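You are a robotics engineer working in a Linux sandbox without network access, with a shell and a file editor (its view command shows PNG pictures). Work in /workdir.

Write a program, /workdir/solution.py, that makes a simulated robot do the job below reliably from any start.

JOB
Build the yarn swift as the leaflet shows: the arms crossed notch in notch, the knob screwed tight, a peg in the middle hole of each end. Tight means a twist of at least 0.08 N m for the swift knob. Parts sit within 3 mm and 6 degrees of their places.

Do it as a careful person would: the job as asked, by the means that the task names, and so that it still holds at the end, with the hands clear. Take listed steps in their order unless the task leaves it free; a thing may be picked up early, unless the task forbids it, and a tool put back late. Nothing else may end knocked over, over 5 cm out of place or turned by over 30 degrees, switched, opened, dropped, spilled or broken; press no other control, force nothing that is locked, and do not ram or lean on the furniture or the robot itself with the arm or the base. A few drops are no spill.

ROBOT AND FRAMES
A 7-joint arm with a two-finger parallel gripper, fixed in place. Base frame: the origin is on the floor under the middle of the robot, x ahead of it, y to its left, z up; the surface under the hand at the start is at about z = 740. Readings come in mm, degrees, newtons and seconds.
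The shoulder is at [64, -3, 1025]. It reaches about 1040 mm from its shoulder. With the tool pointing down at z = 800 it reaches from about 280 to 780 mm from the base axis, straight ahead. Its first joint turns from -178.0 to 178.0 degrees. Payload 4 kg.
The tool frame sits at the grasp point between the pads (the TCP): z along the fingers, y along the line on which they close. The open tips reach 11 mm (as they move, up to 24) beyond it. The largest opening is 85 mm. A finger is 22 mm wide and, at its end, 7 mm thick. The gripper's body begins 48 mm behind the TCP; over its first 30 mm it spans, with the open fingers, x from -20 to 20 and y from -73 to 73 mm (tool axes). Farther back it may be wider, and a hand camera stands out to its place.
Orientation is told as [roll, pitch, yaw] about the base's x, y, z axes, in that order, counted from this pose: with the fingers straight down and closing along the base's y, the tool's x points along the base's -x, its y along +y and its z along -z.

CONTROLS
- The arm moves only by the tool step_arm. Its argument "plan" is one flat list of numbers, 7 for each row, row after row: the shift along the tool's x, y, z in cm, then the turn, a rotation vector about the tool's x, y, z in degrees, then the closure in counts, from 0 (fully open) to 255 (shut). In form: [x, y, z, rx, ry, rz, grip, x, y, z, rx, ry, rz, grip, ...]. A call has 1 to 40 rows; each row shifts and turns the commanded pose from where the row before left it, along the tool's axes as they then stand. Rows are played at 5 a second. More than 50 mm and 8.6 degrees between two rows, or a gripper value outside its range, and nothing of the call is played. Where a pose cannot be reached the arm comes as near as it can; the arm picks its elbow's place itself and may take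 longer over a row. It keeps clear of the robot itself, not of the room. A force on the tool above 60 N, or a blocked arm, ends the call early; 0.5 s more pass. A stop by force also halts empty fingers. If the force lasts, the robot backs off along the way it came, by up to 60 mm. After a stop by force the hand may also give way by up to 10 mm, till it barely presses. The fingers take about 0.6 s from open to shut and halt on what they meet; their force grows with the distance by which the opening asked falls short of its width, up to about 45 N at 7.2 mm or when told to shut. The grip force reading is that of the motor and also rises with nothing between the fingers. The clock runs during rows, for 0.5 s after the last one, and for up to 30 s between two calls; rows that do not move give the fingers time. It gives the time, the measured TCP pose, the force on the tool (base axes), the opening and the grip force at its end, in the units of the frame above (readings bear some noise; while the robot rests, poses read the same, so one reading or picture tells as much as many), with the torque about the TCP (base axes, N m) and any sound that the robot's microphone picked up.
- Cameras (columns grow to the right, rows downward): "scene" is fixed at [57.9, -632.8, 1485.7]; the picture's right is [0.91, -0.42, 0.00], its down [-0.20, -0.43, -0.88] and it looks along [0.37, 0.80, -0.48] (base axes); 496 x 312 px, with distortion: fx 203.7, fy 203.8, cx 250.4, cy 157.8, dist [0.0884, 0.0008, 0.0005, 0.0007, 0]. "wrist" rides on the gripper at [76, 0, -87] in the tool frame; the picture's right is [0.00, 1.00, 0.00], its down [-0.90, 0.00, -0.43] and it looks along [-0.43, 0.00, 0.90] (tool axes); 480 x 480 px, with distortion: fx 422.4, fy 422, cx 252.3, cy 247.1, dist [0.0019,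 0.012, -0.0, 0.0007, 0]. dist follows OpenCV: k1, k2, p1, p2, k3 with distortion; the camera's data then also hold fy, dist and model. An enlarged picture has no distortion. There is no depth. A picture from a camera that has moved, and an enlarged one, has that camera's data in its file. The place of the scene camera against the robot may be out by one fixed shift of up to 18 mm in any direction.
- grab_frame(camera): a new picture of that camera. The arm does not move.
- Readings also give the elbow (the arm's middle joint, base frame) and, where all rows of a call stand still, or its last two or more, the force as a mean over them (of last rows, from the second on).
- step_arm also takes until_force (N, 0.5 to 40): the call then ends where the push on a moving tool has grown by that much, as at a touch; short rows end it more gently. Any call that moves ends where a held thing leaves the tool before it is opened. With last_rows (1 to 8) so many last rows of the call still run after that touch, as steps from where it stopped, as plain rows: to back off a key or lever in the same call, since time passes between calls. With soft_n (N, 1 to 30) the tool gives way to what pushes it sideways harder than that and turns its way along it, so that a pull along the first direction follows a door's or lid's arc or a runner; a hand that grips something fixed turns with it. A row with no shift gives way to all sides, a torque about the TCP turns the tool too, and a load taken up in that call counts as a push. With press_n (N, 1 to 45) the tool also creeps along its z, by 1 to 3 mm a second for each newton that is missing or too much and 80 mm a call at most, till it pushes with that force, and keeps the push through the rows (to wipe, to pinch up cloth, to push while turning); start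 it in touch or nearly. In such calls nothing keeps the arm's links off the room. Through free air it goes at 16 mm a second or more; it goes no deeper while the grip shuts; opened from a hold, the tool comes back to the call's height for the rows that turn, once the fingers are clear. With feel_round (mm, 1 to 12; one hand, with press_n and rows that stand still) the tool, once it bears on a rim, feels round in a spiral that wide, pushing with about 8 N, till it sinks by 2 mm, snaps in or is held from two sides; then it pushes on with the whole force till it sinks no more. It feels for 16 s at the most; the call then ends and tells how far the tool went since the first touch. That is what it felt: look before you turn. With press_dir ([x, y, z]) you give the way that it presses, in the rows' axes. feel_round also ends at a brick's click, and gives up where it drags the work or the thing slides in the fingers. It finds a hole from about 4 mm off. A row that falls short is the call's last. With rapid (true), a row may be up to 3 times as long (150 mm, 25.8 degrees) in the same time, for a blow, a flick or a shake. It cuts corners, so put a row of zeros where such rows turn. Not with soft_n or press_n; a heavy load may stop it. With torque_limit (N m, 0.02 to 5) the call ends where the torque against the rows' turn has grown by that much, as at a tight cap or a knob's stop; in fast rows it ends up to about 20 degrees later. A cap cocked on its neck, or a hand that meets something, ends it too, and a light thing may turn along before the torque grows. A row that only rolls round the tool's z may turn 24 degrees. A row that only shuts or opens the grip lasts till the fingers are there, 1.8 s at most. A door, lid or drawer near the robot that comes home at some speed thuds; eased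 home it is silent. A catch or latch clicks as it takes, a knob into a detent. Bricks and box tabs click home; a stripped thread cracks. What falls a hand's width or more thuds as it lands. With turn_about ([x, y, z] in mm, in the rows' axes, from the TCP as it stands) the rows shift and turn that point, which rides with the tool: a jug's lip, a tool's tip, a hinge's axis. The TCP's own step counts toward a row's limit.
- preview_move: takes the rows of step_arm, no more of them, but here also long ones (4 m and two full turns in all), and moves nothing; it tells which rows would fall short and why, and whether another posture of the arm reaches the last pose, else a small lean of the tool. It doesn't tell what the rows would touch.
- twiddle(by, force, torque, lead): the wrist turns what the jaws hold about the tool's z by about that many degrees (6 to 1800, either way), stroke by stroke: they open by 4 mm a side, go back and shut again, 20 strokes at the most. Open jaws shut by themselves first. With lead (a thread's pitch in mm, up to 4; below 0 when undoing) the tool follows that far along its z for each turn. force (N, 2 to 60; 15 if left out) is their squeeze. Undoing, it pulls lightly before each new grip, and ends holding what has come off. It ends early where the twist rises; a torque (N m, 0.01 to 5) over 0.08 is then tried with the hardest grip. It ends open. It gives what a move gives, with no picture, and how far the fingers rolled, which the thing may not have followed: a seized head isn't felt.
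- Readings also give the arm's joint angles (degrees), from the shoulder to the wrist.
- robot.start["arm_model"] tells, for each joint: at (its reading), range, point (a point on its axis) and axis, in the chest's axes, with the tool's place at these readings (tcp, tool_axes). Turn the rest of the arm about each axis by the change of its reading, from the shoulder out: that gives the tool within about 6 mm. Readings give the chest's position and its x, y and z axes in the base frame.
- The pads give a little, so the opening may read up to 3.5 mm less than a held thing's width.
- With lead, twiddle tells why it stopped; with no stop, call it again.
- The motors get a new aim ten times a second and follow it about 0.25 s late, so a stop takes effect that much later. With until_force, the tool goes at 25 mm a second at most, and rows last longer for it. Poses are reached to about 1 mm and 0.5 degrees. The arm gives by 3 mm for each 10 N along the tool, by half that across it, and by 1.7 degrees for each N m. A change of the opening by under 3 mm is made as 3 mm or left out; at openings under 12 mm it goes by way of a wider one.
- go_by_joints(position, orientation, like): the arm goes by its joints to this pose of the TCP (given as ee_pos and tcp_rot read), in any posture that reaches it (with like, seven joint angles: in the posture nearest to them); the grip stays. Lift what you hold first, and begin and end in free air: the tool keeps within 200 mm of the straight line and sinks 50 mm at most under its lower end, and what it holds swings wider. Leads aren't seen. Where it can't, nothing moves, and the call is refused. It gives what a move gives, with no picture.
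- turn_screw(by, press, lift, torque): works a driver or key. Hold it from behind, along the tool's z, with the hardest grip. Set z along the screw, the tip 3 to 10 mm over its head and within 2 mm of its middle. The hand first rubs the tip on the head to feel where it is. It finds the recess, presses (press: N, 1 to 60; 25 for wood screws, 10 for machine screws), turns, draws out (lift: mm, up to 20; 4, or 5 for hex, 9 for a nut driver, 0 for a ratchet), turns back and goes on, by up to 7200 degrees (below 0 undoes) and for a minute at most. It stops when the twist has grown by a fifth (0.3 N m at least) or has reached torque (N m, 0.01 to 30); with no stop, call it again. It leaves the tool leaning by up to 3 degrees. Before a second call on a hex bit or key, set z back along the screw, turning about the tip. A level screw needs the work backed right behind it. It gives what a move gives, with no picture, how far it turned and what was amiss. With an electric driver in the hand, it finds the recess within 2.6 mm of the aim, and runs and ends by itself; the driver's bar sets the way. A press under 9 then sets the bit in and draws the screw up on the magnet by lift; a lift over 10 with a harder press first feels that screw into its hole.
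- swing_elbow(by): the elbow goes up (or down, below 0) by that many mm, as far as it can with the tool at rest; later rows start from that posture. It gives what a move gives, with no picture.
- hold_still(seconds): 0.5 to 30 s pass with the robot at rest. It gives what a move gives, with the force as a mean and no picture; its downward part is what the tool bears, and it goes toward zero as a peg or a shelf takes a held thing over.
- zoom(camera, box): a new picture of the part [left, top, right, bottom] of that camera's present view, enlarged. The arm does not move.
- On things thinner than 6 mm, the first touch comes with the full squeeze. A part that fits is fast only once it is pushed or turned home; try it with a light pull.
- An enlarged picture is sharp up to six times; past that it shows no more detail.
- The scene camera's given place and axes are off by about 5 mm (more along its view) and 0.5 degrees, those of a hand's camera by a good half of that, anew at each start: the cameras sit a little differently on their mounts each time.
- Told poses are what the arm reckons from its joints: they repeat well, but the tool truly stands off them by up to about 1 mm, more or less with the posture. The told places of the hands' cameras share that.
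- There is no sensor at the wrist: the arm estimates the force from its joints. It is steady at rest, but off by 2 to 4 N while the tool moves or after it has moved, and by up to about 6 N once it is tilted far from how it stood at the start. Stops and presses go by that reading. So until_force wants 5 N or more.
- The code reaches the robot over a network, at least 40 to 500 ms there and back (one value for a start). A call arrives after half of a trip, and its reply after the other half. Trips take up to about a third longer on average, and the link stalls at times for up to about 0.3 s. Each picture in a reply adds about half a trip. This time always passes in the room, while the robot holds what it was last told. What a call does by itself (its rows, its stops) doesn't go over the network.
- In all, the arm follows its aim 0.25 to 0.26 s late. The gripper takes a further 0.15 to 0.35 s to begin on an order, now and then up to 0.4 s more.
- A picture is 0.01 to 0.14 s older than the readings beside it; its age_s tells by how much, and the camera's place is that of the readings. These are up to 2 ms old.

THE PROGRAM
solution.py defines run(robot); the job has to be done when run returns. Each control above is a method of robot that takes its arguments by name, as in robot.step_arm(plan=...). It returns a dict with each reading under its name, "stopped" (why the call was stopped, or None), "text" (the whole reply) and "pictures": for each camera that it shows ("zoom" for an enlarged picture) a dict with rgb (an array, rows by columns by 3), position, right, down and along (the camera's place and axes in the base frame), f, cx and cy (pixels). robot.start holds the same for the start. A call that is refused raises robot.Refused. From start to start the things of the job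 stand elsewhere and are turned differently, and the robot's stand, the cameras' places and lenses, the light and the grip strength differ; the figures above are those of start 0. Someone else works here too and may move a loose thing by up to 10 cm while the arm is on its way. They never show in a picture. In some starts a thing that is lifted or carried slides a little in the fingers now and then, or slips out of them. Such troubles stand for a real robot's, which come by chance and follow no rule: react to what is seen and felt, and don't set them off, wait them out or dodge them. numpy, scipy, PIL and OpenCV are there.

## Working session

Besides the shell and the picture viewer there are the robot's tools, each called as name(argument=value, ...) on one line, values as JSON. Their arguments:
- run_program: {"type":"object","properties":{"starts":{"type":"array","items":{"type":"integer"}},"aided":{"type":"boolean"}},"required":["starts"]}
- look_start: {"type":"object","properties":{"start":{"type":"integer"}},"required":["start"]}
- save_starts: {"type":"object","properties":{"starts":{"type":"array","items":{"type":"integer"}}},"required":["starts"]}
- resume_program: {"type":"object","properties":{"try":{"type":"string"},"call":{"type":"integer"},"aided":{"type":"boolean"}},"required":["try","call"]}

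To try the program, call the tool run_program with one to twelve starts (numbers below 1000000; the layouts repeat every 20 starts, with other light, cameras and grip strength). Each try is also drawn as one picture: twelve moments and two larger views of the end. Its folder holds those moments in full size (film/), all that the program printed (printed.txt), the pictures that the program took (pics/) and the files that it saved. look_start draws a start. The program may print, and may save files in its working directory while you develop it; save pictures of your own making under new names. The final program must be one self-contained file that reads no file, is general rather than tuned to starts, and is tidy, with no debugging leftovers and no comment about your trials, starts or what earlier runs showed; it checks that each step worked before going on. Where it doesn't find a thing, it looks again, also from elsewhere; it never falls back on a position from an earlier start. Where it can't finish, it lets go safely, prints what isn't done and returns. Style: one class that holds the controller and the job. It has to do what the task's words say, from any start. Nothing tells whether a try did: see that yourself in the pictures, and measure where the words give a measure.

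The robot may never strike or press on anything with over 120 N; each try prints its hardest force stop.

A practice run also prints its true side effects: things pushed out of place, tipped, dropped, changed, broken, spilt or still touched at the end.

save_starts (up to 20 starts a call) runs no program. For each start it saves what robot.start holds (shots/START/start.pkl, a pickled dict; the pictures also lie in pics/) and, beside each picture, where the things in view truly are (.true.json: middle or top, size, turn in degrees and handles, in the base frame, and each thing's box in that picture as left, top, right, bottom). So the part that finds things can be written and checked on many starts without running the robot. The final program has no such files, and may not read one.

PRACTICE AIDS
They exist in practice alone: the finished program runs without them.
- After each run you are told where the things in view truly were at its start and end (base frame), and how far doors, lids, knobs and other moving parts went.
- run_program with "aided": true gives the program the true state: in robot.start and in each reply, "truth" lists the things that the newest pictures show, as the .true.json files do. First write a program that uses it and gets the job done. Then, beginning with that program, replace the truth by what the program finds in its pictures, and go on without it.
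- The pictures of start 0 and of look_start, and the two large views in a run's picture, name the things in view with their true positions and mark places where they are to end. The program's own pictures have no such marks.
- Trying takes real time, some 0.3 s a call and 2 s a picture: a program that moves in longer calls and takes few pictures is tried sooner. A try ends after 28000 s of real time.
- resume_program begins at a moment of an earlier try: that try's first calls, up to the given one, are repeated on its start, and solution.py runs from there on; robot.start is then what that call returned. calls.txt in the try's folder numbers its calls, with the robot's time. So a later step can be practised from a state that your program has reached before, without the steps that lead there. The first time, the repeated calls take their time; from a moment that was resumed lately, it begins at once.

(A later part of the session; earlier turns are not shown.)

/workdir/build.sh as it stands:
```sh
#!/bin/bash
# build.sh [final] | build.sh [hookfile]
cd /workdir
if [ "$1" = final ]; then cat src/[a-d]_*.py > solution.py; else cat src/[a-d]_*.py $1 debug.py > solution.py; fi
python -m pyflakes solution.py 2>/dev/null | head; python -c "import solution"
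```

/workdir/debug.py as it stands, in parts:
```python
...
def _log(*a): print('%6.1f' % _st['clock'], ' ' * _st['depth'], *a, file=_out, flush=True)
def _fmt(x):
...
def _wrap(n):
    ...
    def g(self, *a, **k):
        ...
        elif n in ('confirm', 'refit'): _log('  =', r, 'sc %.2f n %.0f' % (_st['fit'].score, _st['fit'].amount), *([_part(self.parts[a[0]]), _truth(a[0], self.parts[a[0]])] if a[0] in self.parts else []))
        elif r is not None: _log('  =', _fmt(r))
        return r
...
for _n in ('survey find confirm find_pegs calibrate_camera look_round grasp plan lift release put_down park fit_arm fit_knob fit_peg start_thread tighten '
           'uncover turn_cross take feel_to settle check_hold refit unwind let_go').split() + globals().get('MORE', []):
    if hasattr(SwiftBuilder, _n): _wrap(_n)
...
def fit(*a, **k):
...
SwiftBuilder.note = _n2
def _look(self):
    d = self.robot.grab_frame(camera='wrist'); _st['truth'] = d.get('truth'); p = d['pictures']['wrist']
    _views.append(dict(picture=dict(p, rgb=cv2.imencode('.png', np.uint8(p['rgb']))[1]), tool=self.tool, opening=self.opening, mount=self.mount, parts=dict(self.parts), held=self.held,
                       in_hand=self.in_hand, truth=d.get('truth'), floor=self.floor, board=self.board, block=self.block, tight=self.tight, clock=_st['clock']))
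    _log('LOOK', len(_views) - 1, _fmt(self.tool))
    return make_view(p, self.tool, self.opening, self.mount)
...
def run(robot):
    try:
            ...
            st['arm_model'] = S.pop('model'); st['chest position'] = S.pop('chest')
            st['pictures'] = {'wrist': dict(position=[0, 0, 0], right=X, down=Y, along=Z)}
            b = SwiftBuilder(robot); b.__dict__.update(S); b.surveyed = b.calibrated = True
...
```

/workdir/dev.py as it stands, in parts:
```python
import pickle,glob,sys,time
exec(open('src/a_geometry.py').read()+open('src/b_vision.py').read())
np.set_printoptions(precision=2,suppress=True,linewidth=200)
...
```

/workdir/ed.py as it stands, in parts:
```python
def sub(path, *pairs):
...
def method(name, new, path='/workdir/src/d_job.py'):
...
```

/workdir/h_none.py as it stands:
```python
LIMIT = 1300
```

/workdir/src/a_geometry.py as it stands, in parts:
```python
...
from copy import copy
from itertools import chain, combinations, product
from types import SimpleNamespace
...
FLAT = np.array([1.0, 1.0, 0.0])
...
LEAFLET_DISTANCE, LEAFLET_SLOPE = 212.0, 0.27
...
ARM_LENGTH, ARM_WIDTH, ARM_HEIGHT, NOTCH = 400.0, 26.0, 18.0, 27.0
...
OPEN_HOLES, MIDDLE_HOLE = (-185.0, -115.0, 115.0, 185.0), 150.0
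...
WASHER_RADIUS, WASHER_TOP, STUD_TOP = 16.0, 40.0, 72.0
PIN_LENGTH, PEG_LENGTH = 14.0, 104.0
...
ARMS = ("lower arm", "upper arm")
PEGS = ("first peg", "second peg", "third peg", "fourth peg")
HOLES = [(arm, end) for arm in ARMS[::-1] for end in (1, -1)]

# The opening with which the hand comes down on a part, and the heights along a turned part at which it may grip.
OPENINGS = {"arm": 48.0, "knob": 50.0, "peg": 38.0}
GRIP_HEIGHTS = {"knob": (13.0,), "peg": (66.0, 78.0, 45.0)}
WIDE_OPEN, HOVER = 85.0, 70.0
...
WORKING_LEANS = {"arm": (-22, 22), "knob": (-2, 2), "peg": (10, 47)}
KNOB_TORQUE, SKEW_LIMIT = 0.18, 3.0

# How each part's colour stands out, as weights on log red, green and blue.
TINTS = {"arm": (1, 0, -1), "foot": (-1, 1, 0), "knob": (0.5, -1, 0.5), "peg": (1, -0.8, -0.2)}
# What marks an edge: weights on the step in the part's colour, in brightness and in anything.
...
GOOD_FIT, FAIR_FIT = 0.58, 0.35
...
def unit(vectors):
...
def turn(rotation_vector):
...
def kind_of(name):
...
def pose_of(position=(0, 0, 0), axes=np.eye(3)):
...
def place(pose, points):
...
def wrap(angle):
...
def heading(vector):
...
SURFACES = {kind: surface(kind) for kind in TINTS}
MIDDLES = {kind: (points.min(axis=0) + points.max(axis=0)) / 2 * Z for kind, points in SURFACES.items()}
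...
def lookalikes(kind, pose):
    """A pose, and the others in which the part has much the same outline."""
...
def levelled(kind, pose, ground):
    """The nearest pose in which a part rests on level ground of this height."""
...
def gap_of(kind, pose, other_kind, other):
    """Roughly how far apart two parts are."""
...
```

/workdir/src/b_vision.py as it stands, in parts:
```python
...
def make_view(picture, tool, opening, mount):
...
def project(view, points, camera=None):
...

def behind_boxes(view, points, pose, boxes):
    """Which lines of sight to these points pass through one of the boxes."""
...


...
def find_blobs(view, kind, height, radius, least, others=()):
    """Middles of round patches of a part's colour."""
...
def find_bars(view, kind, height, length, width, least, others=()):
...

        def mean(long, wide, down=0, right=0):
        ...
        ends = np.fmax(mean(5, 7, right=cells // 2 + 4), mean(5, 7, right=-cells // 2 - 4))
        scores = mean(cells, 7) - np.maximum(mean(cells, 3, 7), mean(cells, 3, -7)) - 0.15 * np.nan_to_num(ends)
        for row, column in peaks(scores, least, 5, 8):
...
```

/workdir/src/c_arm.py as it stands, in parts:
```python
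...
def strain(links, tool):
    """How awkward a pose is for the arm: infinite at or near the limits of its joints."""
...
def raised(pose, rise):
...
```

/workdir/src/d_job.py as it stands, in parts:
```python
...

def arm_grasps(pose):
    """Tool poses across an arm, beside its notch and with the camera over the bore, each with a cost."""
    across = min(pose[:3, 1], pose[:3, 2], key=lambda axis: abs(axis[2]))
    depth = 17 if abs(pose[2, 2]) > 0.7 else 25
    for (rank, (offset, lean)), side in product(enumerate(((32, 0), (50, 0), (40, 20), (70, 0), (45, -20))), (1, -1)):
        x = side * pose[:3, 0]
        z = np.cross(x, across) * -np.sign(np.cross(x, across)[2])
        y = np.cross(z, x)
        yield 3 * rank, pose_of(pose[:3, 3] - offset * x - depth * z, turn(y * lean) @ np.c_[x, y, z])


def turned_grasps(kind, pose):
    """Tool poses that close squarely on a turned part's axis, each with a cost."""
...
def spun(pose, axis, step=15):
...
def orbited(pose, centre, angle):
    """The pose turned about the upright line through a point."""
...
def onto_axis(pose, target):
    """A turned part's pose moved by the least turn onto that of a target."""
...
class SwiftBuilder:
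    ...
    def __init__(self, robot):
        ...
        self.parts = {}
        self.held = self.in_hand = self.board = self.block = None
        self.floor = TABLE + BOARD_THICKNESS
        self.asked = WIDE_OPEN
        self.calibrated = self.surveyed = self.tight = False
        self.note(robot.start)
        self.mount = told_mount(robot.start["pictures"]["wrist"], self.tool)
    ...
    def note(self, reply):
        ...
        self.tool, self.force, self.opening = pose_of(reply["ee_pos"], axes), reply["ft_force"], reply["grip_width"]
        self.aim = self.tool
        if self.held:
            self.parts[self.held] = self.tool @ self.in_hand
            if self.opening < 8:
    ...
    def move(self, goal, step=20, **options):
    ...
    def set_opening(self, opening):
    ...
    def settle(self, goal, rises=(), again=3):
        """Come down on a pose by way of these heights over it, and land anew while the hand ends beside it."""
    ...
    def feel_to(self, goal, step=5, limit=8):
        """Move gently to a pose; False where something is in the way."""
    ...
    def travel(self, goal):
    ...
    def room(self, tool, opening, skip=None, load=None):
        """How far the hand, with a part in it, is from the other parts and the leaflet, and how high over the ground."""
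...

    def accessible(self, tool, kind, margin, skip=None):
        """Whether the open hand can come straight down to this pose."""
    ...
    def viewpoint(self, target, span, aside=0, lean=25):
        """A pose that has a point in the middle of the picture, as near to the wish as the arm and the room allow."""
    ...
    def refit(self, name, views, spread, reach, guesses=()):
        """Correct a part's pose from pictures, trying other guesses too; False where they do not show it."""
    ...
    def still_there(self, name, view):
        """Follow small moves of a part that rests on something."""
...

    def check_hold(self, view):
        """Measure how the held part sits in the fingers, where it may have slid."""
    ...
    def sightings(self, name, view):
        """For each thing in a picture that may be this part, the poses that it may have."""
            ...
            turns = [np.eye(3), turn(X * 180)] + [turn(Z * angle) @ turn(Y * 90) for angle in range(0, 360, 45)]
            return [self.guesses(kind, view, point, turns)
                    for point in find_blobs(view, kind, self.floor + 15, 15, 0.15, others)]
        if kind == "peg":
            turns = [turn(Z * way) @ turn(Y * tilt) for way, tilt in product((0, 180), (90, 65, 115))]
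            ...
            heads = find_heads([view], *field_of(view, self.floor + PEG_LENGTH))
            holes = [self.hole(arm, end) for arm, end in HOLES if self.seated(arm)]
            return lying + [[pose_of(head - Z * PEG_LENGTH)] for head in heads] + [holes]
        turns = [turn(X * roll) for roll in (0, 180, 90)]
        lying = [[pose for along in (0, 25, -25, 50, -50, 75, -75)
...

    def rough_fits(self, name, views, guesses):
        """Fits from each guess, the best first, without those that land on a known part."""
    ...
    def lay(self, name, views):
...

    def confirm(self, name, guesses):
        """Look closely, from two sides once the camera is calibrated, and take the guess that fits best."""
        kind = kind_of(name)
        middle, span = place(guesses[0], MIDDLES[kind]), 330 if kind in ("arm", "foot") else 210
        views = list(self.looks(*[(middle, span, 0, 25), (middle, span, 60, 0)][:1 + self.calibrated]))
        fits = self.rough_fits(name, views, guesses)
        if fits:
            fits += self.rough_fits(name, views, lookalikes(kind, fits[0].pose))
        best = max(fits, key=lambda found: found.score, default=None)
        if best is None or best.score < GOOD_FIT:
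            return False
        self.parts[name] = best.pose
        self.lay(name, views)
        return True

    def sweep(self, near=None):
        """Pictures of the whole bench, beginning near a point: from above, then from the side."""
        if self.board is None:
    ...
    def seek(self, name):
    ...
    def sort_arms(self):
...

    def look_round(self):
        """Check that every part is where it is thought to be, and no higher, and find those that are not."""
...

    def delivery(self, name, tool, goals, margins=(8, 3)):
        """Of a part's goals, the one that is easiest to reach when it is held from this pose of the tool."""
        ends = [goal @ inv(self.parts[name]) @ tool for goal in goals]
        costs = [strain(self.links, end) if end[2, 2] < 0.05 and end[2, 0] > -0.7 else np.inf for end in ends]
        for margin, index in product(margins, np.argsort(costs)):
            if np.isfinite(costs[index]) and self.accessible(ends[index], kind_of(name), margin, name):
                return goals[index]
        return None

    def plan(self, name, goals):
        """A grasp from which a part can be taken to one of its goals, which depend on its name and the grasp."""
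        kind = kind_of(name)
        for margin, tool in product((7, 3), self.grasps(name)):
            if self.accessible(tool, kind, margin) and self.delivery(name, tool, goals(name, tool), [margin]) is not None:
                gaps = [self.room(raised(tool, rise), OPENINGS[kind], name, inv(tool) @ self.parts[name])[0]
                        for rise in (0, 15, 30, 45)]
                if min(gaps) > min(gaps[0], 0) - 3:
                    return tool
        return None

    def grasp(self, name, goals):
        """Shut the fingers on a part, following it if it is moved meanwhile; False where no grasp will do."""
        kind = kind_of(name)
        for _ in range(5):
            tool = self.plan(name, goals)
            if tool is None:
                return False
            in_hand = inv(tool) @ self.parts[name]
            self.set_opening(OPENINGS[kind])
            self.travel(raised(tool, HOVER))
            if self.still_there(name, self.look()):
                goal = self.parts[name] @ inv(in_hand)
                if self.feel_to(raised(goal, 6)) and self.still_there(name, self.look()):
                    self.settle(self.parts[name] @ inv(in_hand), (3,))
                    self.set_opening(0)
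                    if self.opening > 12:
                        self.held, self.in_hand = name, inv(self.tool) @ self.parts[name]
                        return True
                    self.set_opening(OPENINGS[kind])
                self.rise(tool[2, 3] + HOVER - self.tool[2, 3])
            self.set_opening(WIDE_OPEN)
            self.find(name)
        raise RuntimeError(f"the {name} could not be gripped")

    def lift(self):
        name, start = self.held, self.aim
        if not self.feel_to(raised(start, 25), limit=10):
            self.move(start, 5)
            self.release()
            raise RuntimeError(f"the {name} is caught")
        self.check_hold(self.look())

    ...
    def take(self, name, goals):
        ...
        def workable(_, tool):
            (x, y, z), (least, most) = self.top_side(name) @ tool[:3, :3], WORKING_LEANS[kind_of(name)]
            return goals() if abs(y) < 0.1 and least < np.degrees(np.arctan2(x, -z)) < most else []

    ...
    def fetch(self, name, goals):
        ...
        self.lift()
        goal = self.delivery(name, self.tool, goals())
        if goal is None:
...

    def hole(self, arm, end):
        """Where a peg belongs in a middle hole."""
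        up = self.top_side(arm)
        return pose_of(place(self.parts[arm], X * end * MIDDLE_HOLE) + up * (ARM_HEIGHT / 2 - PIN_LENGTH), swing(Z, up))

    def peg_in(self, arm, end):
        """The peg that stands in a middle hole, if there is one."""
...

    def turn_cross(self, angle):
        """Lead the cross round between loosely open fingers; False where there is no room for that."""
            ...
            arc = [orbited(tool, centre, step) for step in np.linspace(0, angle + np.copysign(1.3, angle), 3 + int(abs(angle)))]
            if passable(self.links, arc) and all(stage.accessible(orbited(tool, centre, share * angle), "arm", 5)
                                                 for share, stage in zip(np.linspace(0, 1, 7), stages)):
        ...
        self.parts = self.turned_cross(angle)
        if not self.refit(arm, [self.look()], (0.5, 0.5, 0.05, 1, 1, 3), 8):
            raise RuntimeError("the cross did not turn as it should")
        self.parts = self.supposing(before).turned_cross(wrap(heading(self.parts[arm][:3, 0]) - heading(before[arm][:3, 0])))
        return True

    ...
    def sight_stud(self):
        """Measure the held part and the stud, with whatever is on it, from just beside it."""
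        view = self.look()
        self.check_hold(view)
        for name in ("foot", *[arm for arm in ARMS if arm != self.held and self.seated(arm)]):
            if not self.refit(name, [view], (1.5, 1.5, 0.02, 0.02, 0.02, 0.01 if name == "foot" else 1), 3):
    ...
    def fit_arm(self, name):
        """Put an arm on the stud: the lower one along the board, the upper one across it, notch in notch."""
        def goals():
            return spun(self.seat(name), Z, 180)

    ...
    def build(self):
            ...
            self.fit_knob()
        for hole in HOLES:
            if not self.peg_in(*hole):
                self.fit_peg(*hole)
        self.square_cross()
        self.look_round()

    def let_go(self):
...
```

View /workdir/v/t1.png

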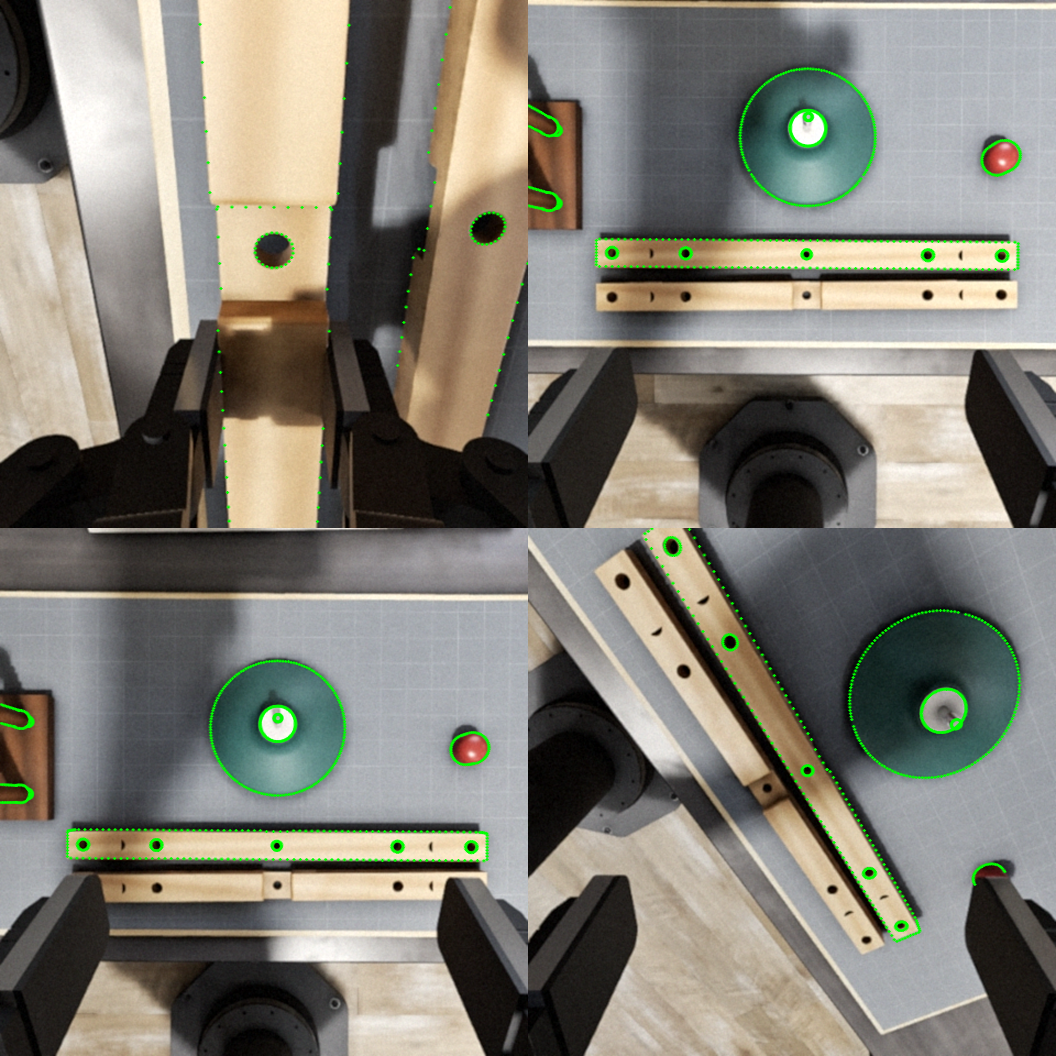

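```bash
cd /workdir && cp -r src src_031 && python - <<'EOF'
from ed import *
sub('src/a_geometry.py',
'''HOLES = [(arm, end) for arm in ARMS[::-1] for end in (1, -1)]
''', '''HOLES = list(product(ARMS, (1, -1)))
''',
'''# The opening with which the hand comes down on a part, and the heights along a turned part at which it may grip.
OPENINGS = {"arm": 48.0, "knob": 50.0, "peg": 38.0}
''', '''# The openings with which the hand comes down on a part, and the heights along a turned part at which it may grip.
OPENINGS, TIGHT_OPENINGS = {"arm": 48.0, "knob": 50.0, "peg": 38.0}, {"arm": 31.0, "knob": 35.0, "peg": 24.0}
''',
'''from itertools import chain, combinations, product''', '''from itertools import combinations, product''')
sub('src/b_vision.py',
'''scores = mean(cells, 7) - np.maximum(mean(cells, 3, 7), mean(cells, 3, -7))''',
'''scores = mean(cells, 7) - np.fmax(mean(cells, 3, 7), mean(cells, 3, -7))''')

method('arm_grasps', '''
def arm_grasps(pose):
    """Tool poses across an arm, beside its notch and with the camera over the bore, each with a cost."""
    across = min(pose[:3, 1], pose[:3, 2], key=lambda axis: abs(axis[2]))
    depths = (17, 23) if abs(pose[2, 2]) > 0.7 else (25,)
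    holds = product(depths, ((32, 0), (50, 0), (40, 20), (70, 0), (45, -20)))
    for (rank, (depth, (offset, lean))), side in product(enumerate(holds), (1, -1)):
        x = side * pose[:3, 0]
        z = np.cross(x, across) * -np.sign(np.cross(x, across)[2])
        y = np.cross(z, x)
        yield 3 * rank, pose_of(pose[:3, 3] - offset * x - depth * z, turn(y * lean) @ np.c_[x, y, z])
''')
sub(J,
'''        self.held = self.in_hand = self.board = self.block = None
''', '''        self.held = self.handled = self.in_hand = self.board = self.block = None
''',
'''        self.calibrated = self.surveyed = self.tight = False
''', '''        self.calibrated = self.surveyed = self.tight = self.heard_fall = False
''',
'''        self.aim = self.tool
        if self.held:''', '''        self.aim = self.tool
        self.heard_fall |= "thud" in str(reply.get("heard"))
        if self.held:''')
method('accessible', '''
    def accessible(self, tool, opening, margin, skip=None):
        """Whether the open hand can come straight down to this pose."""
        rooms = (self.room(raised(tool, rise), opening, skip) for rise in (0, 20, 45, HOVER))
        return (np.isfinite(strain(self.links, raised(tool, HOVER)))
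                and all(gap > margin and height > 1.5 for gap, height in rooms))
''')
method('look', '''
    def look(self, point=None, width=None):
        """A picture from the wrist; with a width, an enlarged one of so many mm round a point."""
        if width is None:
            picture = self.robot.grab_frame(camera="wrist")["pictures"]["wrist"]
        else:
            whole = make_view(self.robot.start["pictures"]["wrist"], self.tool, self.opening, self.mount)
            picture = self.robot.zoom(camera="wrist", box=box_round(whole, point, width))["pictures"]["zoom"]
        return make_view(picture, self.tool, self.opening, self.mount)
''')
sub('src/b_vision.py', '''def behind_boxes(''', '''def box_round(view, point, width):
    """The square part of a picture that shows so many mm round a point."""
    size = np.array(view.rgb.shape[1::-1])
    half = np.clip(view.focal[0] * width / 2 / norm(point - view.camera[:3, 3]), size.min() / 12, size.min() / 2.5)
    middle = np.clip(project(view, point), half, size - half)
    return np.int32(np.r_[middle - half, middle + half]).tolist()


def behind_boxes(''')
method('looks', '''
    def looks(self, *wishes, width=None):
        """Pictures from those of the wished viewpoints that can be reached."""
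        for target, *wish in wishes:
            tool = self.viewpoint(target, *wish)
            if tool is not None:
                self.travel(tool)
                yield self.look(target, width)
''')
method('check_hold', '''
    def check_hold(self, views):
        """Measure how the held part sits in the fingers, where it may have slid."""
        kind, axes, others = kind_of(self.held), self.tool[:3, :3], self.others(self.held)
        found = fit(views, kind, self.tool @ self.in_hand, (2, 0.6, 2, 0.6, 2, 0.6), 2.5, others, axes)
        if found.score < GOOD_FIT + 0.1:
            guesses = [self.tool @ pose_of((x, 0, z), turn(Y * angle)) @ self.in_hand
                       for angle, (x, z) in product((0, 8, -8, 18, -18), ((0, 0), (-4, 8), (8, 0), (-8, 0)))]
            slid = [fit(views, kind, guess, (6, 0.6, 6, 0.6, 8, 0.6), 6, others, axes) for guess in guesses]
            found = max([found] + [other for other in slid if other.amount > 0.5 * found.amount],
                        key=lambda other: other.score)
        if found.score < GOOD_FIT - 0.1:
            raise RuntimeError(f"the {self.held} does not show in the fingers as it should")
        self.parts[self.held], self.in_hand = found.pose, inv(self.tool) @ found.pose
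''')
sub(J,
'''            return [self.guesses(kind, view, point, turns)
                    for point in find_blobs(view, kind, self.floor + 15, 15, 0.15, others)]
''', '''            lying = [self.guesses(kind, view, point, turns)
                     for point in find_blobs(view, kind, self.floor + 15, 15, 0.15, others)]
            return lying + ([[raised(self.seat(name), rise) for rise in (0, 6, 12)]] if self.cross() else [])
''',
'''            holes = [self.hole(arm, end) for arm, end in HOLES if self.seated(arm)]
            return lying + [[pose_of(head - Z * PEG_LENGTH)] for head in heads] + [holes]
''', '''            holes = [[self.hole(arm, end)] for arm, end in HOLES if self.seated(arm)]
            return lying + [[pose_of(head - Z * PEG_LENGTH)] for head in heads] + holes
''')
method('rough_fits', '''
    def vacant(self, name, pose):
        """Whether a part may be in this pose: before the leaflet, and not where one of its kind is known to be."""
        kind = kind_of(name)
        middle = place(pose, MIDDLES[kind])
        if self.calibrated and place(inv(self.board), middle)[1] > LEAFLET_DISTANCE:
            return False
        return all(norm(middle - place(other, MIDDLES[kind])) > 12 or kind == "arm" and abs(pose[:3, 0] @ other[:3, 0]) < 0.9
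                   for other_kind, other in self.others(name) if other_kind == kind)

    def unrest(self, name, pose):
        """How far a part in this pose would hang in the air or lie sunk in the bench."""
        points = place(pose, SURFACES[kind_of(name)])
        ground = self.ground(points)
        gaps = [(points[:, 2] - ground).min()] + [gap_of(*other, kind_of(name), pose) for other in self.others(name)]
        return max(min(gaps), (np.minimum(ground, self.floor) - points[:, 2]).max())

    def rough_fits(self, name, views, guesses):
        """Fits from each guess, the best first. Two views give the height, so then a part must rest on something."""
        kind = kind_of(name)
        spread = (15, 15, 3, 1, 1, 0.01) if kind == "foot" else (15, 15, 6, 8, 8, 12)
        fits = [fit(views, kind, guess, spread, 14 if kind != "knob" else 8, self.others(name)) for guess in guesses]
        fits = [found for found in fits if found.amount > 20 and self.vacant(name, found.pose)]
        for found in fits if len(views) > 1 else ():
            found.score -= np.clip(0.03 * (self.unrest(name, found.pose) - 2), 0, 0.2)
        return sorted(fits, key=lambda found: -found.score)
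''')
method('confirm', '''
    def confirm(self, name, guesses):
        """Look closely, from two sides once the camera is calibrated, and take the guess that fits best."""
        kind = kind_of(name)
        middle = place(guesses[0], MIDDLES[kind])
        wishes = [(middle, 320, 0, 25), (middle, 320, 60, 0)]
        views = list(self.looks(*wishes[:1 + self.calibrated], width={"knob": 110, "peg": 170}.get(kind)))
        fits = self.rough_fits(name, views, guesses)
        if fits:
            fits += self.rough_fits(name, views, lookalikes(kind, fits[0].pose))
        best = max(fits, key=lambda found: found.score, default=None)
        if best is None or best.score < GOOD_FIT:
            return False
        self.parts[name] = best.pose
        self.lay(name, views)
        return True
''')
method('find', '''
    def find(self, name, near=None):
        """Find a part near a point or where it last was, or else anywhere on the bench."""
        kind, last = kind_of(name), self.parts.pop(name, None)
        likely, tried = [], []
        if last is not None:
            near = place(last, MIDDLES[kind])
            likely = [[last], [levelled(kind, pose, self.ground(near)) for pose in lookalikes(kind, last)]]
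        for view in self.sweep(near):
            groups = [self.rough_fits(name, [view], guesses) for guesses in self.sightings(name, view) + likely]
            for fits in sorted(filter(None, groups), key=lambda fits: -fits[0].score):
                spot, score = place(fits[0].pose, MIDDLES[kind]) * FLAT, fits[0].score
                if score > max([FAIR_FIT] + [old + 0.05 for other, old in tried if norm(other - spot) < 40]):
                    if self.confirm(name, [found.pose for found in fits[:10]]):
                        return
                    tried.append((spot, score))
        raise LookupError(f"the {name} is nowhere to be seen")
''')
method('look_round', '''
    def look_round(self, doubted=None):
        """Check that every part is where it is thought to be, and find the doubted one and those that are not."""
        self.set_opening(WIDE_OPEN)
        self.heard_fall = False
        views = list(self.looks(*[(place(self.board, (x, 0, 40)), 370) for x in (-170, 0, 170)]))
        if self.cross():
            self.track_cross("lower arm", views, 12)
        astray = {name: pose for name, pose in self.parts.items() if name == doubted
                  or fit(views, kind_of(name), pose, (1, 1, 0.3, 0.3, 0.3, 0.3), 2, self.others(name)).score < GOOD_FIT}
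        for name in astray:
            del self.parts[name]
        for name, pose in astray.items():
            self.parts[name] = pose
            self.seek(name)
        self.sort_arms()
''')
method('delivery', '''
    def delivery(self, name, tool, goals, margins=(8, 3)):
        """Of a part's goals, the one that is easiest to reach when it is held from this pose of the tool."""
        ends = [goal @ inv(self.parts[name]) @ tool for goal in goals]
        costs = [strain(self.links, end) if end[2, 2] < 0.05 and end[2, 0] > -0.7 else np.inf for end in ends]
        for margin, index in product(margins, np.argsort(costs)):
            if np.isfinite(costs[index]) and self.accessible(ends[index], OPENINGS[kind_of(name)], margin, name):
                return goals[index]
        return None
''')
method('plan', '''
    def plan(self, name, goals):
        """A grasp and an opening with which a part can be taken to one of its goals, which depend on the grasp."""
        kind = kind_of(name)
        fits = (OPENINGS[kind], 7), (OPENINGS[kind], 3), (TIGHT_OPENINGS[kind], 1)
        for (opening, margin), tool in product(fits, self.grasps(name)):
            if (self.accessible(tool, opening, margin)
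                    and self.delivery(name, tool, goals(name, tool), [max(margin, 3)]) is not None):
                gaps = [self.room(raised(tool, rise), opening, name, inv(tool) @ self.parts[name])[0]
                        for rise in (0, 15, 30, 45)]
                if min(gaps) > min(gaps[0], 0) - 3:
                    return tool, opening
        return None
''')
method('grasp', '''
    def grasp(self, name, goals):
        """Shut the fingers on a part, following it if it is moved meanwhile; False where no grasp will do."""
        self.handled = name
        for _ in range(5):
            plan = self.plan(name, goals)
            if plan is None:
                return False
            tool, opening = plan
            in_hand = inv(tool) @ self.parts[name]
            self.set_opening(opening)
            self.travel(raised(tool, HOVER))
            if self.still_there(name, self.look()):
                goal = self.parts[name] @ inv(in_hand)
                if opening < OPENINGS[kind_of(name)]:
                    self.settle(raised(goal, 32))
                if self.feel_to(raised(goal, 6)) and self.still_there(name, self.look()):
                    self.settle(self.parts[name] @ inv(in_hand), (3,))
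                    self.set_opening(0)
                    if self.opening > 12:
                        self.held, self.in_hand = name, inv(self.tool) @ self.parts[name]
                        return True
                    self.set_opening(opening)
                self.rise(tool[2, 3] + HOVER - self.tool[2, 3])
            self.set_opening(WIDE_OPEN)
            self.find(name)
        raise RuntimeError(f"the {name} could not be gripped")
''')
s = open(J).read()
s = s.replace('self.check_hold(self.look())', 'self.check_hold([self.look()])')
open(J, 'w').write(s)
sub(J,
'''            return goals() if abs(y) < 0.1''', '''            return goals(tool) if abs(y) < 0.1''',
'''        goal = self.delivery(name, self.tool, goals())''', '''        goal = self.delivery(name, self.tool, goals(self.tool))''',
'''        view = self.look()
        self.check_hold(view)
        for name in ("foot",''', '''        view = self.look()
        self.check_hold([view])
        for name in ("foot",''',
'''        def goals():
            return spun(self.seat(name), Z, 180)''', '''        def goals(_=None):
            return spun(self.seat(name), Z, 180)''',
'''        def goals():
            return spun(onto_axis(self.parts["knob"]''', '''        def goals(_):
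            return spun(onto_axis(self.parts["knob"]''',
'''stage.accessible(orbited(tool, centre, share * angle), "arm", 5)''', '''stage.accessible(orbited(tool, centre, share * angle), OPENINGS["arm"], 5)''',
'''        if not self.refit(arm, [self.look()], (0.5, 0.5, 0.05, 1, 1, 3), 8):
            raise RuntimeError("the cross did not turn as it should")
        self.parts = self.supposing(before).turned_cross(wrap(heading(self.parts[arm][:3, 0]) - heading(before[arm][:3, 0])))
''', '''        if self.track_cross(arm, [self.look()], 8) is None:
            raise RuntimeError("the cross did not turn as it should")
''',
'''    def turn_cross(self, angle):''', '''    def track_cross(self, arm, views, reach):
        """Follow the turn of the cross by one of its arms. Gives that arm as seen, tipped or not; None if it is not."""
        found = fit(views, "arm", self.parts[arm], (1, 1, 0.05, 1.5, 1.5, 3), reach, self.others(arm))
        if found.score < GOOD_FIT or found.amount < 12:
            return None
        self.parts = self.turned_cross(wrap(heading(found.pose[:3, 0]) - heading(self.parts[arm][:3, 0])))
        return found.pose

    def turn_cross(self, angle):''')
method('fit_peg', '''
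    def sight_hole(self, arm, end, reach):
        """Measure the held peg and the mouth of its hole in the same pictures."""
        mouth = place(self.hole(arm, end), Z * PIN_LENGTH)
        views = [self.look(), self.look(mouth + 10 * unit(self.tool[:3, 0] * FLAT), 95)]
        self.check_hold(views)
        local = place(inv(self.parts[arm]), mouth)
        seen = self.track_cross(arm, views, reach)
        if seen is None:
            raise RuntimeError(f"the {arm} is not where it was")
        return place(seen, local)

    def insert_peg(self, arm, end, goal):
        """Lower the held peg into its hole, or draw it out again where it rubs.

        A peg that rubs tips the cross too lightly to be felt, so the hand stops to look after each step.
        """
        def seating(depth):
            inward = PEG_INSET * unit((self.parts[arm][:3, 3] - mouth) * FLAT)
            tip = mouth * FLAT + inward + Z * (goal[2, 3] + PIN_LENGTH - depth)
            return onto_axis(tool @ self.in_hand, pose_of(tip)) @ inv(self.in_hand)

        tool, mouth = goal @ inv(self.in_hand), self.hole(arm, end)[:3, 3]
        self.travel(seating(-20))
        mouth = self.sight_hole(arm, end, 8)
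        self.move(seating(-9), 5)
        for depth in (-4, -1, 2, 5, 9):
            self.move(seating(depth), 1)
            seen = self.sight_hole(arm, end, 3)
            if depth > 0 and seen[2] < mouth[2] - TIP_LIMIT:
                self.move(seating(-3), 0.5)
                self.move(seating(-20), 5)
                return False
            mouth += (seen - mouth) * (0.5, 0.5, 0.4 * (depth < 0))
        self.move(seating(PIN_LENGTH - 0.5), 1)
        return True

    def fit_peg(self, arm, end):
        """Stand a peg in a middle hole, with the hand in line with the arm so that the camera sees the next hole."""
        def goals(tool):
            grip, along = inv(self.parts[name]) @ tool, self.parts[arm][:3, 0]
            return [goal for goal in spun(onto_axis(self.parts[name], self.hole(arm, end)), Z)
                    if abs((goal @ grip)[:3, 1] @ along) < 0.6]

        name = self.spare_peg()
        goal = self.fetch(name, goals)
        if not any(self.insert_peg(arm, end, goal) for _ in range(5)):
            raise RuntimeError(f"the {name} does not go into its hole")
        view = self.release()
        self.track_cross(arm, [view], 5)
        if not self.refit(name, [view], (2, 2, 1, 2, 2, 0.01), 4) or self.peg_in(arm, end) != name:
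            raise RuntimeError(f"the {name} does not stand in its hole")
        self.parts[name] = self.hole(arm, end)
        if self.heard_fall:
            raise RuntimeError("something was heard to fall")
''')
sub(J,
'''        for hole in HOLES:
            if not self.peg_in(*hole):''', '''        # The hole next to the bench's edge comes last, so that its peg stands there for the shortest time.
        for hole in sorted(HOLES, key=lambda hole: (hole[0], -place(inv(self.board), self.hole(*hole)[:3, 3])[1])):
            if not self.peg_in(*hole):''',
'''                        self.look_round()
                troubled''', '''                        self.look_round(self.handled)
                troubled''')
sub('src/a_geometry.py', '''KNOB_TORQUE, SKEW_LIMIT = 0.18, 3.0
''', '''KNOB_TORQUE, SKEW_LIMIT = 0.18, 3.0
# A peg is aimed a little towards the stud, where rubbing tips the cross least; a hole that sinks by more is rubbed.
PEG_INSET, TIP_LIMIT = 0.1, 1.5
''')
sub('debug.py',
'''def _look(self):
    d = self.robot.grab_frame(camera='wrist'); _st['truth'] = d.get('truth'); p = d['pictures']['wrist']
''', '''def _look(self, point=None, width=None):
    if width is None: d = self.robot.grab_frame(camera='wrist'); p = d['pictures']['wrist']
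    else:
        whole = make_view(self.robot.start["pictures"]["wrist"], self.tool, self.opening, self.mount)
        d = self.robot.zoom(camera='wrist', box=box_round(whole, point, width)); p = d['pictures']['zoom']
    _st['truth'] = d.get('truth') or _st['truth']
''',
'''truth=d.get('truth'), floor''', '''truth=_st['truth'], floor''',
'''_log('LOOK', len(_views) - 1, _fmt(self.tool))''', '''_log('LOOK', len(_views) - 1, _fmt(self.tool), width or '')''',
'''st['pictures'] = {'wrist': dict(position=[0, 0, 0], right=X, down=Y, along=Z)}''', '''st['pictures'] = robot.grab_frame(camera='wrist')['pictures']''',
'''        elif r is not None: _log('  =', _fmt(r))''', '''        elif n == 'sight_hole':
            u = unit((r - self.parts[a[0]][:3, 3]) * FLAT); d = self.parts[self.held][:3, 3] - r
            _log('  PEG rel r %.2f t %.2f z %.2f mouth z %.2f sc %.2f' % (d @ u, d @ np.cross(Z, u), d[2], r[2] - self.floor - 58, _st['fit'].score), [min(t['tilt'], 180 - t['tilt']) for t in _st['truth'] or [] if t['name'] == 'swift arm'])
        elif r is not None: _log('  =', _fmt(r))''',
'''uncover turn_cross take''', '''sight_hole insert_peg uncover turn_cross take''')
EOF
sed -i 's/^LIMIT = 1300/LIMIT = 1600/' h_none.py; ./build.sh h_none.py; grep -n "accessible\|\.plan(" src/d_job.py
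```

```text
195:    def accessible(self, tool, opening, margin, skip=None):
495:            if np.isfinite(costs[index]) and self.accessible(ends[index], OPENINGS[kind_of(name)], margin, name):
504:            if (self.accessible(tool, opening, margin)
516:            plan = self.plan(name, goals)
611:                if twin.plan(name, twin.parkings) is not None and self.park(other):
615:            if twin.plan(name, twin.parkings) is not None and self.turn_cross(angle):
710:            if passable(self.links, arc) and all(stage.accessible(orbited(tool, centre, share * angle), OPENINGS["arm"], 5)
```

```bash
cd /workdir && python - <<'EOF'
from ed import *
method('hole', '''
    def hole(self, arm, end):
        """Where a peg belongs in a middle hole."""
        return pose_of(place(self.parts[arm], X * end * MIDDLE_HOLE) * FLAT
                       + Z * (self.floor + WASHER_TOP + ARM_HEIGHT - PIN_LENGTH))
''')
sub(J, '''        local = place(inv(self.parts[arm]), mouth)
        seen''', '''        seen''',
'''        return place(seen, local)''', '''        return place(seen, (end * MIDDLE_HOLE, 0, np.copysign(ARM_HEIGHT / 2, seen[2, 2])))''')
EOF
./build.sh h_none.py
```

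```text
(no output)
```

run_program(starts=[2,3,6,8], aided=true)

```text
start 2: the program ran to its end; ended at 689 s after 282 calls; force stops 0; side effects: none; picture: runs/036_start2/film.png
truly, at the start (base frame, mm): swift arm middle [395.0, 268.0, 758.0], turned -45.0 degrees; swift arm middle [435.0, 308.0, 758.0], turned -45.0 degrees; swift peg middle [296.0, 516.0, 802.0], turned -45.0 degrees; swift peg middle [254.0, 558.0, 802.0], turned -45.0 degrees; swift peg middle [346.0, 565.0, 802.0], turned -45.0 degrees; swift peg middle [303.0, 608.0, 802.0], turned -45.0 degrees; swift knob middle [693.0, 290.0, 762.0], turned 170.0 degrees; yarn swift project board middle [491.0, 364.0, 752.0], turned -45.0 degrees; swift foot middle [515.0, 388.0, 785.0], turned -45.0 degrees
truly, at the end (base frame, mm): swift arm middle [515.0, 389.0, 798.0], turned -44.0 degrees; swift arm middle [515.0, 389.0, 798.0], turned 46.0 degrees; swift peg middle [408.0, 494.0, 845.0], turned 150.0 degrees; swift peg middle [410.0, 282.0, 845.0], turned 45.0 degrees; swift peg middle [622.0, 284.0, 845.0], turned 106.0 degrees; swift peg middle [620.0, 496.0, 845.0], turned -15.0 degrees; swift knob middle [515.0, 389.0, 822.0], turned -38.0 degrees; swift foot middle [515.0, 389.0, 785.0], turned -45.0 degrees; yarn swift project board middle [491.0, 364.0, 752.0], turned -45.0 degrees
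The swift is built.

start 3: the program ran to its end; ended at 1601 s after 673 calls; force stops 0; side effects: swift peg on the floor; picture: runs/036_start3/film.png
truly, at the start (base frame, mm): swift arm middle [395.0, 339.0, 758.0], turned -45.0 degrees; swift arm middle [435.0, 379.0, 758.0], turned -45.0 degrees; swift peg middle [296.0, 586.0, 802.0], turned -45.0 degrees; swift peg middle [254.0, 629.0, 802.0], turned -45.0 degrees; swift peg middle [346.0, 636.0, 802.0], turned -45.0 degrees; swift peg middle [303.0, 678.0, 802.0], turned -45.0 degrees; swift knob middle [633.0, 314.0, 762.0], turned -101.0 degrees; yarn swift project board middle [491.0, 434.0, 752.0], turned -45.0 degrees; swift foot middle [515.0, 459.0, 785.0], turned -45.0 degrees
truly, at the end (base frame, mm): swift arm middle [513.0, 460.0, 798.0], turned 163.0 degrees; swift arm middle [513.0, 460.0, 798.0], turned 72.0 degrees; swift peg middle [322.0, 493.0, 757.0], turned -77.0 degrees; swift peg middle [555.0, 302.0, 757.0], turned 164.0 degrees; swift peg middle [479.0, 510.0, 785.0], turned 159.0 degrees; swift knob middle [514.0, 460.0, 822.0], turned -54.0 degrees; swift foot middle [514.0, 460.0, 785.0], turned -45.0 degrees; yarn swift project board middle [491.0, 434.0, 752.0], turned -45.0 degrees; yarn swift leaflet middle [739.0, 654.0, 873.0], turned -44.0 degrees
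Trying again, as the upper arm slipped out of the fingers.
Trying again, as the upper arm slipped out of the fingers.
Going on, though the foot is nowhere to be seen.
Going on, though the lower arm is nowhere to be seen.
CRASH

start 6: the program ran to its end; ended at 680 s after 268 calls; force stops 0; side effects: none; picture: runs/036_start6/film.png
truly, at the start (base frame, mm): swift arm middle [395.0, 127.0, 758.0], turned -45.0 degrees; swift arm middle [436.0, 167.0, 758.0], turned -45.0 degrees; swift peg middle [296.0, 374.0, 802.0], turned -45.0 degrees; swift peg middle [254.0, 417.0, 802.0], turned -45.0 degrees; swift peg middle [346.0, 424.0, 802.0], turned -45.0 degrees; swift peg middle [303.0, 466.0, 802.0], turned -45.0 degrees; swift knob middle [612.0, 13.0, 762.0], turned 180.0 degrees; swift foot middle [515.0, 247.0, 785.0], turned -45.0 degrees; yarn swift project board middle [491.0, 222.0, 752.0], turned -45.0 degrees
truly, at the end (base frame, mm): swift arm middle [516.0, 247.0, 798.0], turned -45.0 degrees; swift arm middle [516.0, 247.0, 798.0], turned 45.0 degrees; swift peg middle [621.0, 141.0, 845.0], turned 98.0 degrees; swift peg middle [410.0, 141.0, 845.0], turned -120.0 degrees; swift peg middle [411.0, 354.0, 845.0], turned -75.0 degrees; swift peg middle [623.0, 353.0, 845.0], turned -180.0 degrees; swift knob middle [516.0, 247.0, 822.0], turned -122.0 degrees; swift foot middle [516.0, 247.0, 785.0], turned -45.0 degrees; yarn swift project board middle [491.0, 222.0, 752.0], turned -45.0 degrees; yarn swift leaflet middle [744.0, 458.0, 873.0], turned -40.0 degrees
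The swift is built.

start 8: the program ran to its end; ended at 1092 s after 444 calls; force stops 0; side effects: none; picture: runs/036_start8/film.png
truly, at the start (base frame, mm): swift arm middle [360.0, 233.0, 758.0], turned -45.0 degrees; swift arm middle [400.0, 273.0, 758.0], turned -45.0 degrees; swift peg middle [261.0, 480.0, 802.0], turned -45.0 degrees; swift peg middle [218.0, 523.0, 802.0], turned -45.0 degrees; swift peg middle [310.0, 530.0, 802.0], turned -45.0 degrees; swift peg middle [268.0, 572.0, 802.0], turned -45.0 degrees; swift knob middle [661.0, 263.0, 762.0], turned 129.0 degrees; yarn swift project board middle [455.0, 328.0, 752.0], turned -45.0 degrees; swift foot middle [480.0, 353.0, 785.0], turned -45.0 degrees
truly, at the end (base frame, mm): swift arm middle [480.0, 353.0, 798.0], turned -44.0 degrees; swift arm middle [480.0, 353.0, 798.0], turned 45.0 degrees; swift peg middle [373.0, 458.0, 845.0], turned -52.0 degrees; swift peg middle [374.0, 247.0, 845.0], turned 45.0 degrees; swift peg middle [587.0, 247.0, 845.0], turned -140.0 degrees; swift peg middle [587.0, 459.0, 845.0], turned -164.0 degrees; swift knob middle [480.0, 353.0, 822.0], turned 172.0 degrees; swift foot middle [480.0, 353.0, 785.0], turned -45.0 degrees; yarn swift project board middle [455.0, 328.0, 752.0], turned -45.0 degrees
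Trying again, as the upper arm does not sit on the stud.
The swift is built.
```

```bash
cd /workdir; for s in 2 6 8 3; do echo "== $s"; grep -E "PEG rel|insert_peg|thud" runs/036_start$s/log.txt | awk '/insert_peg/{printf "\n%s %s %s:", $1,$3,$5; next} /thud/{printf " THUD"; next} {printf " (%s %s|%s|%s%s)", $5,$7,$12,$15,$16}' | cut -c1-260; echo; done
```

```text
== 2

473.8 lower -1: (0.20 0.53|0.54|[0,0]) (-0.32 -0.01|0.03|[0,0]) (-0.27 0.09|-0.24|[0,0]) (-0.05 0.73|0.31|[0,0]) (-0.35 0.28|-0.13|[0,0]) (-0.30 0.19|-0.15|[0,0])
538.2 lower 1: (0.31 0.56|0.59|[0,0]) (-0.18 0.06|0.54|[0,0]) (-0.30 -0.54|0.51|[0,0]) (-0.32 -0.62|0.32|[0,0]) (-0.04 0.26|0.87|[0,0]) (-0.02 0.04|0.81|[0,0])
590.6 upper -1: (0.48 1.13|-0.39|[0,0]) (0.48 0.34|-0.70|[0,0]) (-0.31 -0.08|-0.78|[0,0]) (-0.15 -0.09|-0.99|[0,0]) (-0.08 -0.24|-0.77|[0,0]) (0.01 -0.49|-1.08|[0,0])
638.0 upper 1: (-0.59 -0.51|-0.27|[0,0]) (-0.49 0.11|1.07|[0,0]) (-0.60 0.08|0.01|[0,0]) (0.09 -0.03|1.24|[0,0]) (0.42 0.37|-0.05|[0,0]) (0.30 0.45|1.09|[0,0])

== 6

456.6 lower 1: (-1.13 -0.73|0.42|[0,0]) (-0.24 -0.50|0.61|[0,0]) (-0.15 0.66|0.49|[0,0]) (-0.12 0.26|0.71|[0,0]) (-0.08 -0.23|0.82|[0,0]) (-0.04 -0.24|0.55|[0,0])
502.9 lower -1: (-0.51 0.26|0.50|[0,0]) (-0.29 0.14|0.58|[0,0]) (-0.23 0.36|0.75|[0,0]) (-0.21 0.43|0.86|[0,0]) (0.44 0.06|0.69|[0,0]) (-0.27 -0.74|0.58|[0,0])
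567.5 upper -1: (-1.24 -2.22|-0.16|[0,0]) (-0.40 -0.15|-0.24|[0,0]) (-0.40 -0.13|-0.29|[0,0]) (-0.15 0.01|-0.60|[0,0]) (-0.07 0.30|-0.35|[0,0]) (0.05 0.29|-0.52|[0,0])
622.5 upper 1: (-0.81 -1.16|0.18|[0,0]) (-0.37 0.26|-0.03|[0,0]) (1.01 -0.09|0.01|[0,0]) (0.16 0.04|0.16|[0,0]) (-0.06 -0.01|0.15|[0,0]) (-0.22 0.22|0.17|[0,0])

== 8

597.1 lower -1: (0.49 -0.36|0.66|[0,0]) (0.05 -0.36|0.69|[0,0]) (0.19 -0.06|0.75|[0,0]) (-0.51 0.43|0.95|[0,0]) (-0.33 0.38|-1.15|[1,1])
630.2 lower -1: (0.09 0.49|0.90|[0,0]) (-0.42 -0.03|0.97|[0,0]) (-0.33 0.16|0.90|[0,0]) (0.20 -0.25|0.96|[0,0]) (0.29 -0.01|1.14|[0,0]) (0.21 0.03|0.91|[0,0])
681.5 lower 1: (-0.34 0.58|0.91|[0,0]) (-0.64 -0.04|0.95|[0,0]) (-0.61 -0.06|1.19|[0,0]) (-0.30 -0.16|1.16|[0,0]) (-0.23 -0.18|-0.16|[1,1]) (-0.01 -0.29|1.84|[0,0])
737.1 upper -1: (-0.43 0.82|2.10|[0,0]) (-0.10 -0.18|0.89|[0,0]) (-0.49 0.40|1.19|[0,0]) (-0.40 -0.05|1.91|[0,0]) (-0.21 -0.08|1.49|[0,0]) (0.11 -0.30|0.87|[0,0])
796.8 upper 1: (-0.97 -0.70|0.35|[0,0]) (0.15 -0.42|0.20|[0,0]) (-0.00 -0.31|0.12|[0,0]) (-0.28 -0.13|0.19|[0,0]) (0.06 0.11|0.41|[0,0]) (-0.05 0.12|0.19|[0,0])
1037.3 lower -1: (-0.38 0.85|-0.02|[0,0]) (0.39 -0.59|-0.13|[0,0]) (-0.49 0.16|-0.01|[0,0]) (-0.57 0.04|0.08|[0,0]) (-0.46 -0.12|-0.14|[0,0]) (-0.45 0.11|-0.24|[0,0])

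== 3

553.6 lower 1: (-0.55 1.19|-0.35|[0,0]) (-0.19 0.39|0.00|[0,0]) (-0.28 -0.01|-0.22|[0,0]) (-0.18 0.24|-0.03|[0,0]) (-0.05 -0.27|-0.20|[0,0]) (0.00 0.06|0.24|[0,0])
594.3 lower -1: (0.45 0.62|0.84|[0,0]) (0.11 0.61|0.82|[0,0]) (0.14 0.32|0.69|[0,0]) (-0.46 0.09|1.03|[0,0]) (-0.25 0.11|0.81|[0,0]) (-0.27 0.05|1.22|[0,0])
641.3 upper -1: (1.10 1.30|-0.67|[0,0]) (0.83 -0.24|-0.42|[0,0]) (-0.14 0.22|-0.69|[0,0]) (0.18 0.16|-0.15|[0,0]) (-0.03 0.13|-0.38|[0,0]) (-0.49 0.66|-0.31|[0,0])
679.7 upper 1: (0.32 -0.55|-1.03|[0,0]) (-0.06 0.13|-0.83|[0,0]) (-0.25 -0.62|-0.37|[0,0]) (-0.34 -0.32|0.12|[0,0]) (-0.40 -0.19|-1.02|[0,2]) (0.50 -0.18|-0.17|[0,0]) THUD THUD
```

```bash
cd /workdir && grep -E "^ *[0-9.]+ +(fit_|!!|STOP|look_round|find |park|uncover|turn_cross|put_down|take)" runs/036_start3/log.txt | cut -c1-150 | head -70
```

```text
   8.9   find foot
  18.1   find lower arm .
  30.0   find upper arm .
  97.6   find knob .
 111.6  park knob
 111.6  fit_arm lower arm
 111.6   take lower arm .
 152.6    STOP stopped in row 11: the force on the tool changed by as much as was asked None [492.9, 482.2, 843.9] [2.1, -2.8, -0.3] 
 154.1    STOP stopped in row 5: the force on the tool changed by as much as was asked None [492.6, 482.1, 843.6] [1.3, -2.2, -0.1] 
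 170.6    STOP stopped in row 15: the force on the tool changed by as much as was asked None [490.6, 483.9, 843.4] [0.5, -0.1, 0.4] 
 178.7  fit_arm upper arm
 178.7   take upper arm .
 199.4     STOP stopped in row 7: the held thing left the tool None [458.0, 356.3, 801.3] [-0.8, -0.3, 0.0] 
 199.4    !! feel_to RuntimeError('the upper arm slipped out of the fingers') 
 209.5  look_round upper arm
 218.6   find upper arm
 240.8  fit_arm upper arm
 240.8   take upper arm .
 276.3    STOP stopped in row 9: the force on the tool changed by as much as was asked None [491.6, 435.5, 844.7] [2.3, 2.0, -3.5] 
 280.7    STOP stopped in row 5: the force on the tool changed by as much as was asked None [492.0, 435.2, 832.2] [1.9, 0.7, -1.2] 
 282.2    STOP stopped in row 5: the force on the tool changed by as much as was asked None [491.8, 435.4, 832.4] [2.9, 2.8, -2.2] 
 286.8  fit_knob
 286.8   take knob .
 286.8    park knob
 286.8    uncover knob
 286.8     turn_cross 20
 534.1    STOP the twist at the wrist rose to the torque asked for None [514.9, 458.7, 834.0] [-0.1, 0.0, -1.1] 163.0
 535.9  fit_peg lower arm 1
 535.9   take fourth peg .
 579.6  fit_peg lower arm -1
 579.6   take second peg .
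 623.3  fit_peg upper arm -1
 623.3   take third peg .
 666.0  fit_peg upper arm 1
 666.0   take first peg .
 705.4  turn_cross -17.5267327471348
 722.5  look_round
 733.4   find first peg
 747.1   find third peg
 760.9   find upper arm
 782.7  fit_arm upper arm
 782.7   take upper arm .
 782.7    park upper arm
 797.4      find upper arm
 832.3       STOP stopped in row 4: the force on the tool changed by as much as was asked None [487.9, 429.0, 819.4] [-0.1, -0.9, -1.3] 
 833.5       STOP stopped in row 3: the force on the tool changed by as much as was asked None [487.2, 429.4, 821.5] [-1.0, -1.4, -0.7] 
 834.9       STOP stopped in row 4: the force on the tool changed by as much as was asked thud [488.3, 430.0, 828.1] [1.6, -1.0, 0.3] 
 836.0       STOP stopped in row 3: the held thing left the tool None [487.9, 429.7, 841.0] [1.0, -1.2, 1.7] 
 836.0      !! feel_to RuntimeError('the upper arm slipped out of the fingers') 
 839.5    STOP  thud, thud [487.7, 429.1, 979.7] [-0.8, -1.2, 1.5] 
 842.7  look_round upper arm
 851.8   find foot
 966.6   !! find LookupError('the foot is nowhere to be seen') Traceback (most recent call last):
 966.6   find lower arm
1558.7   !! find LookupError('the lower arm is nowhere to be seen') Traceback (most recent call last):
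1558.7   find second peg
1601.3    !! confirm SystemError('too long') Traceback (most recent call last):
```

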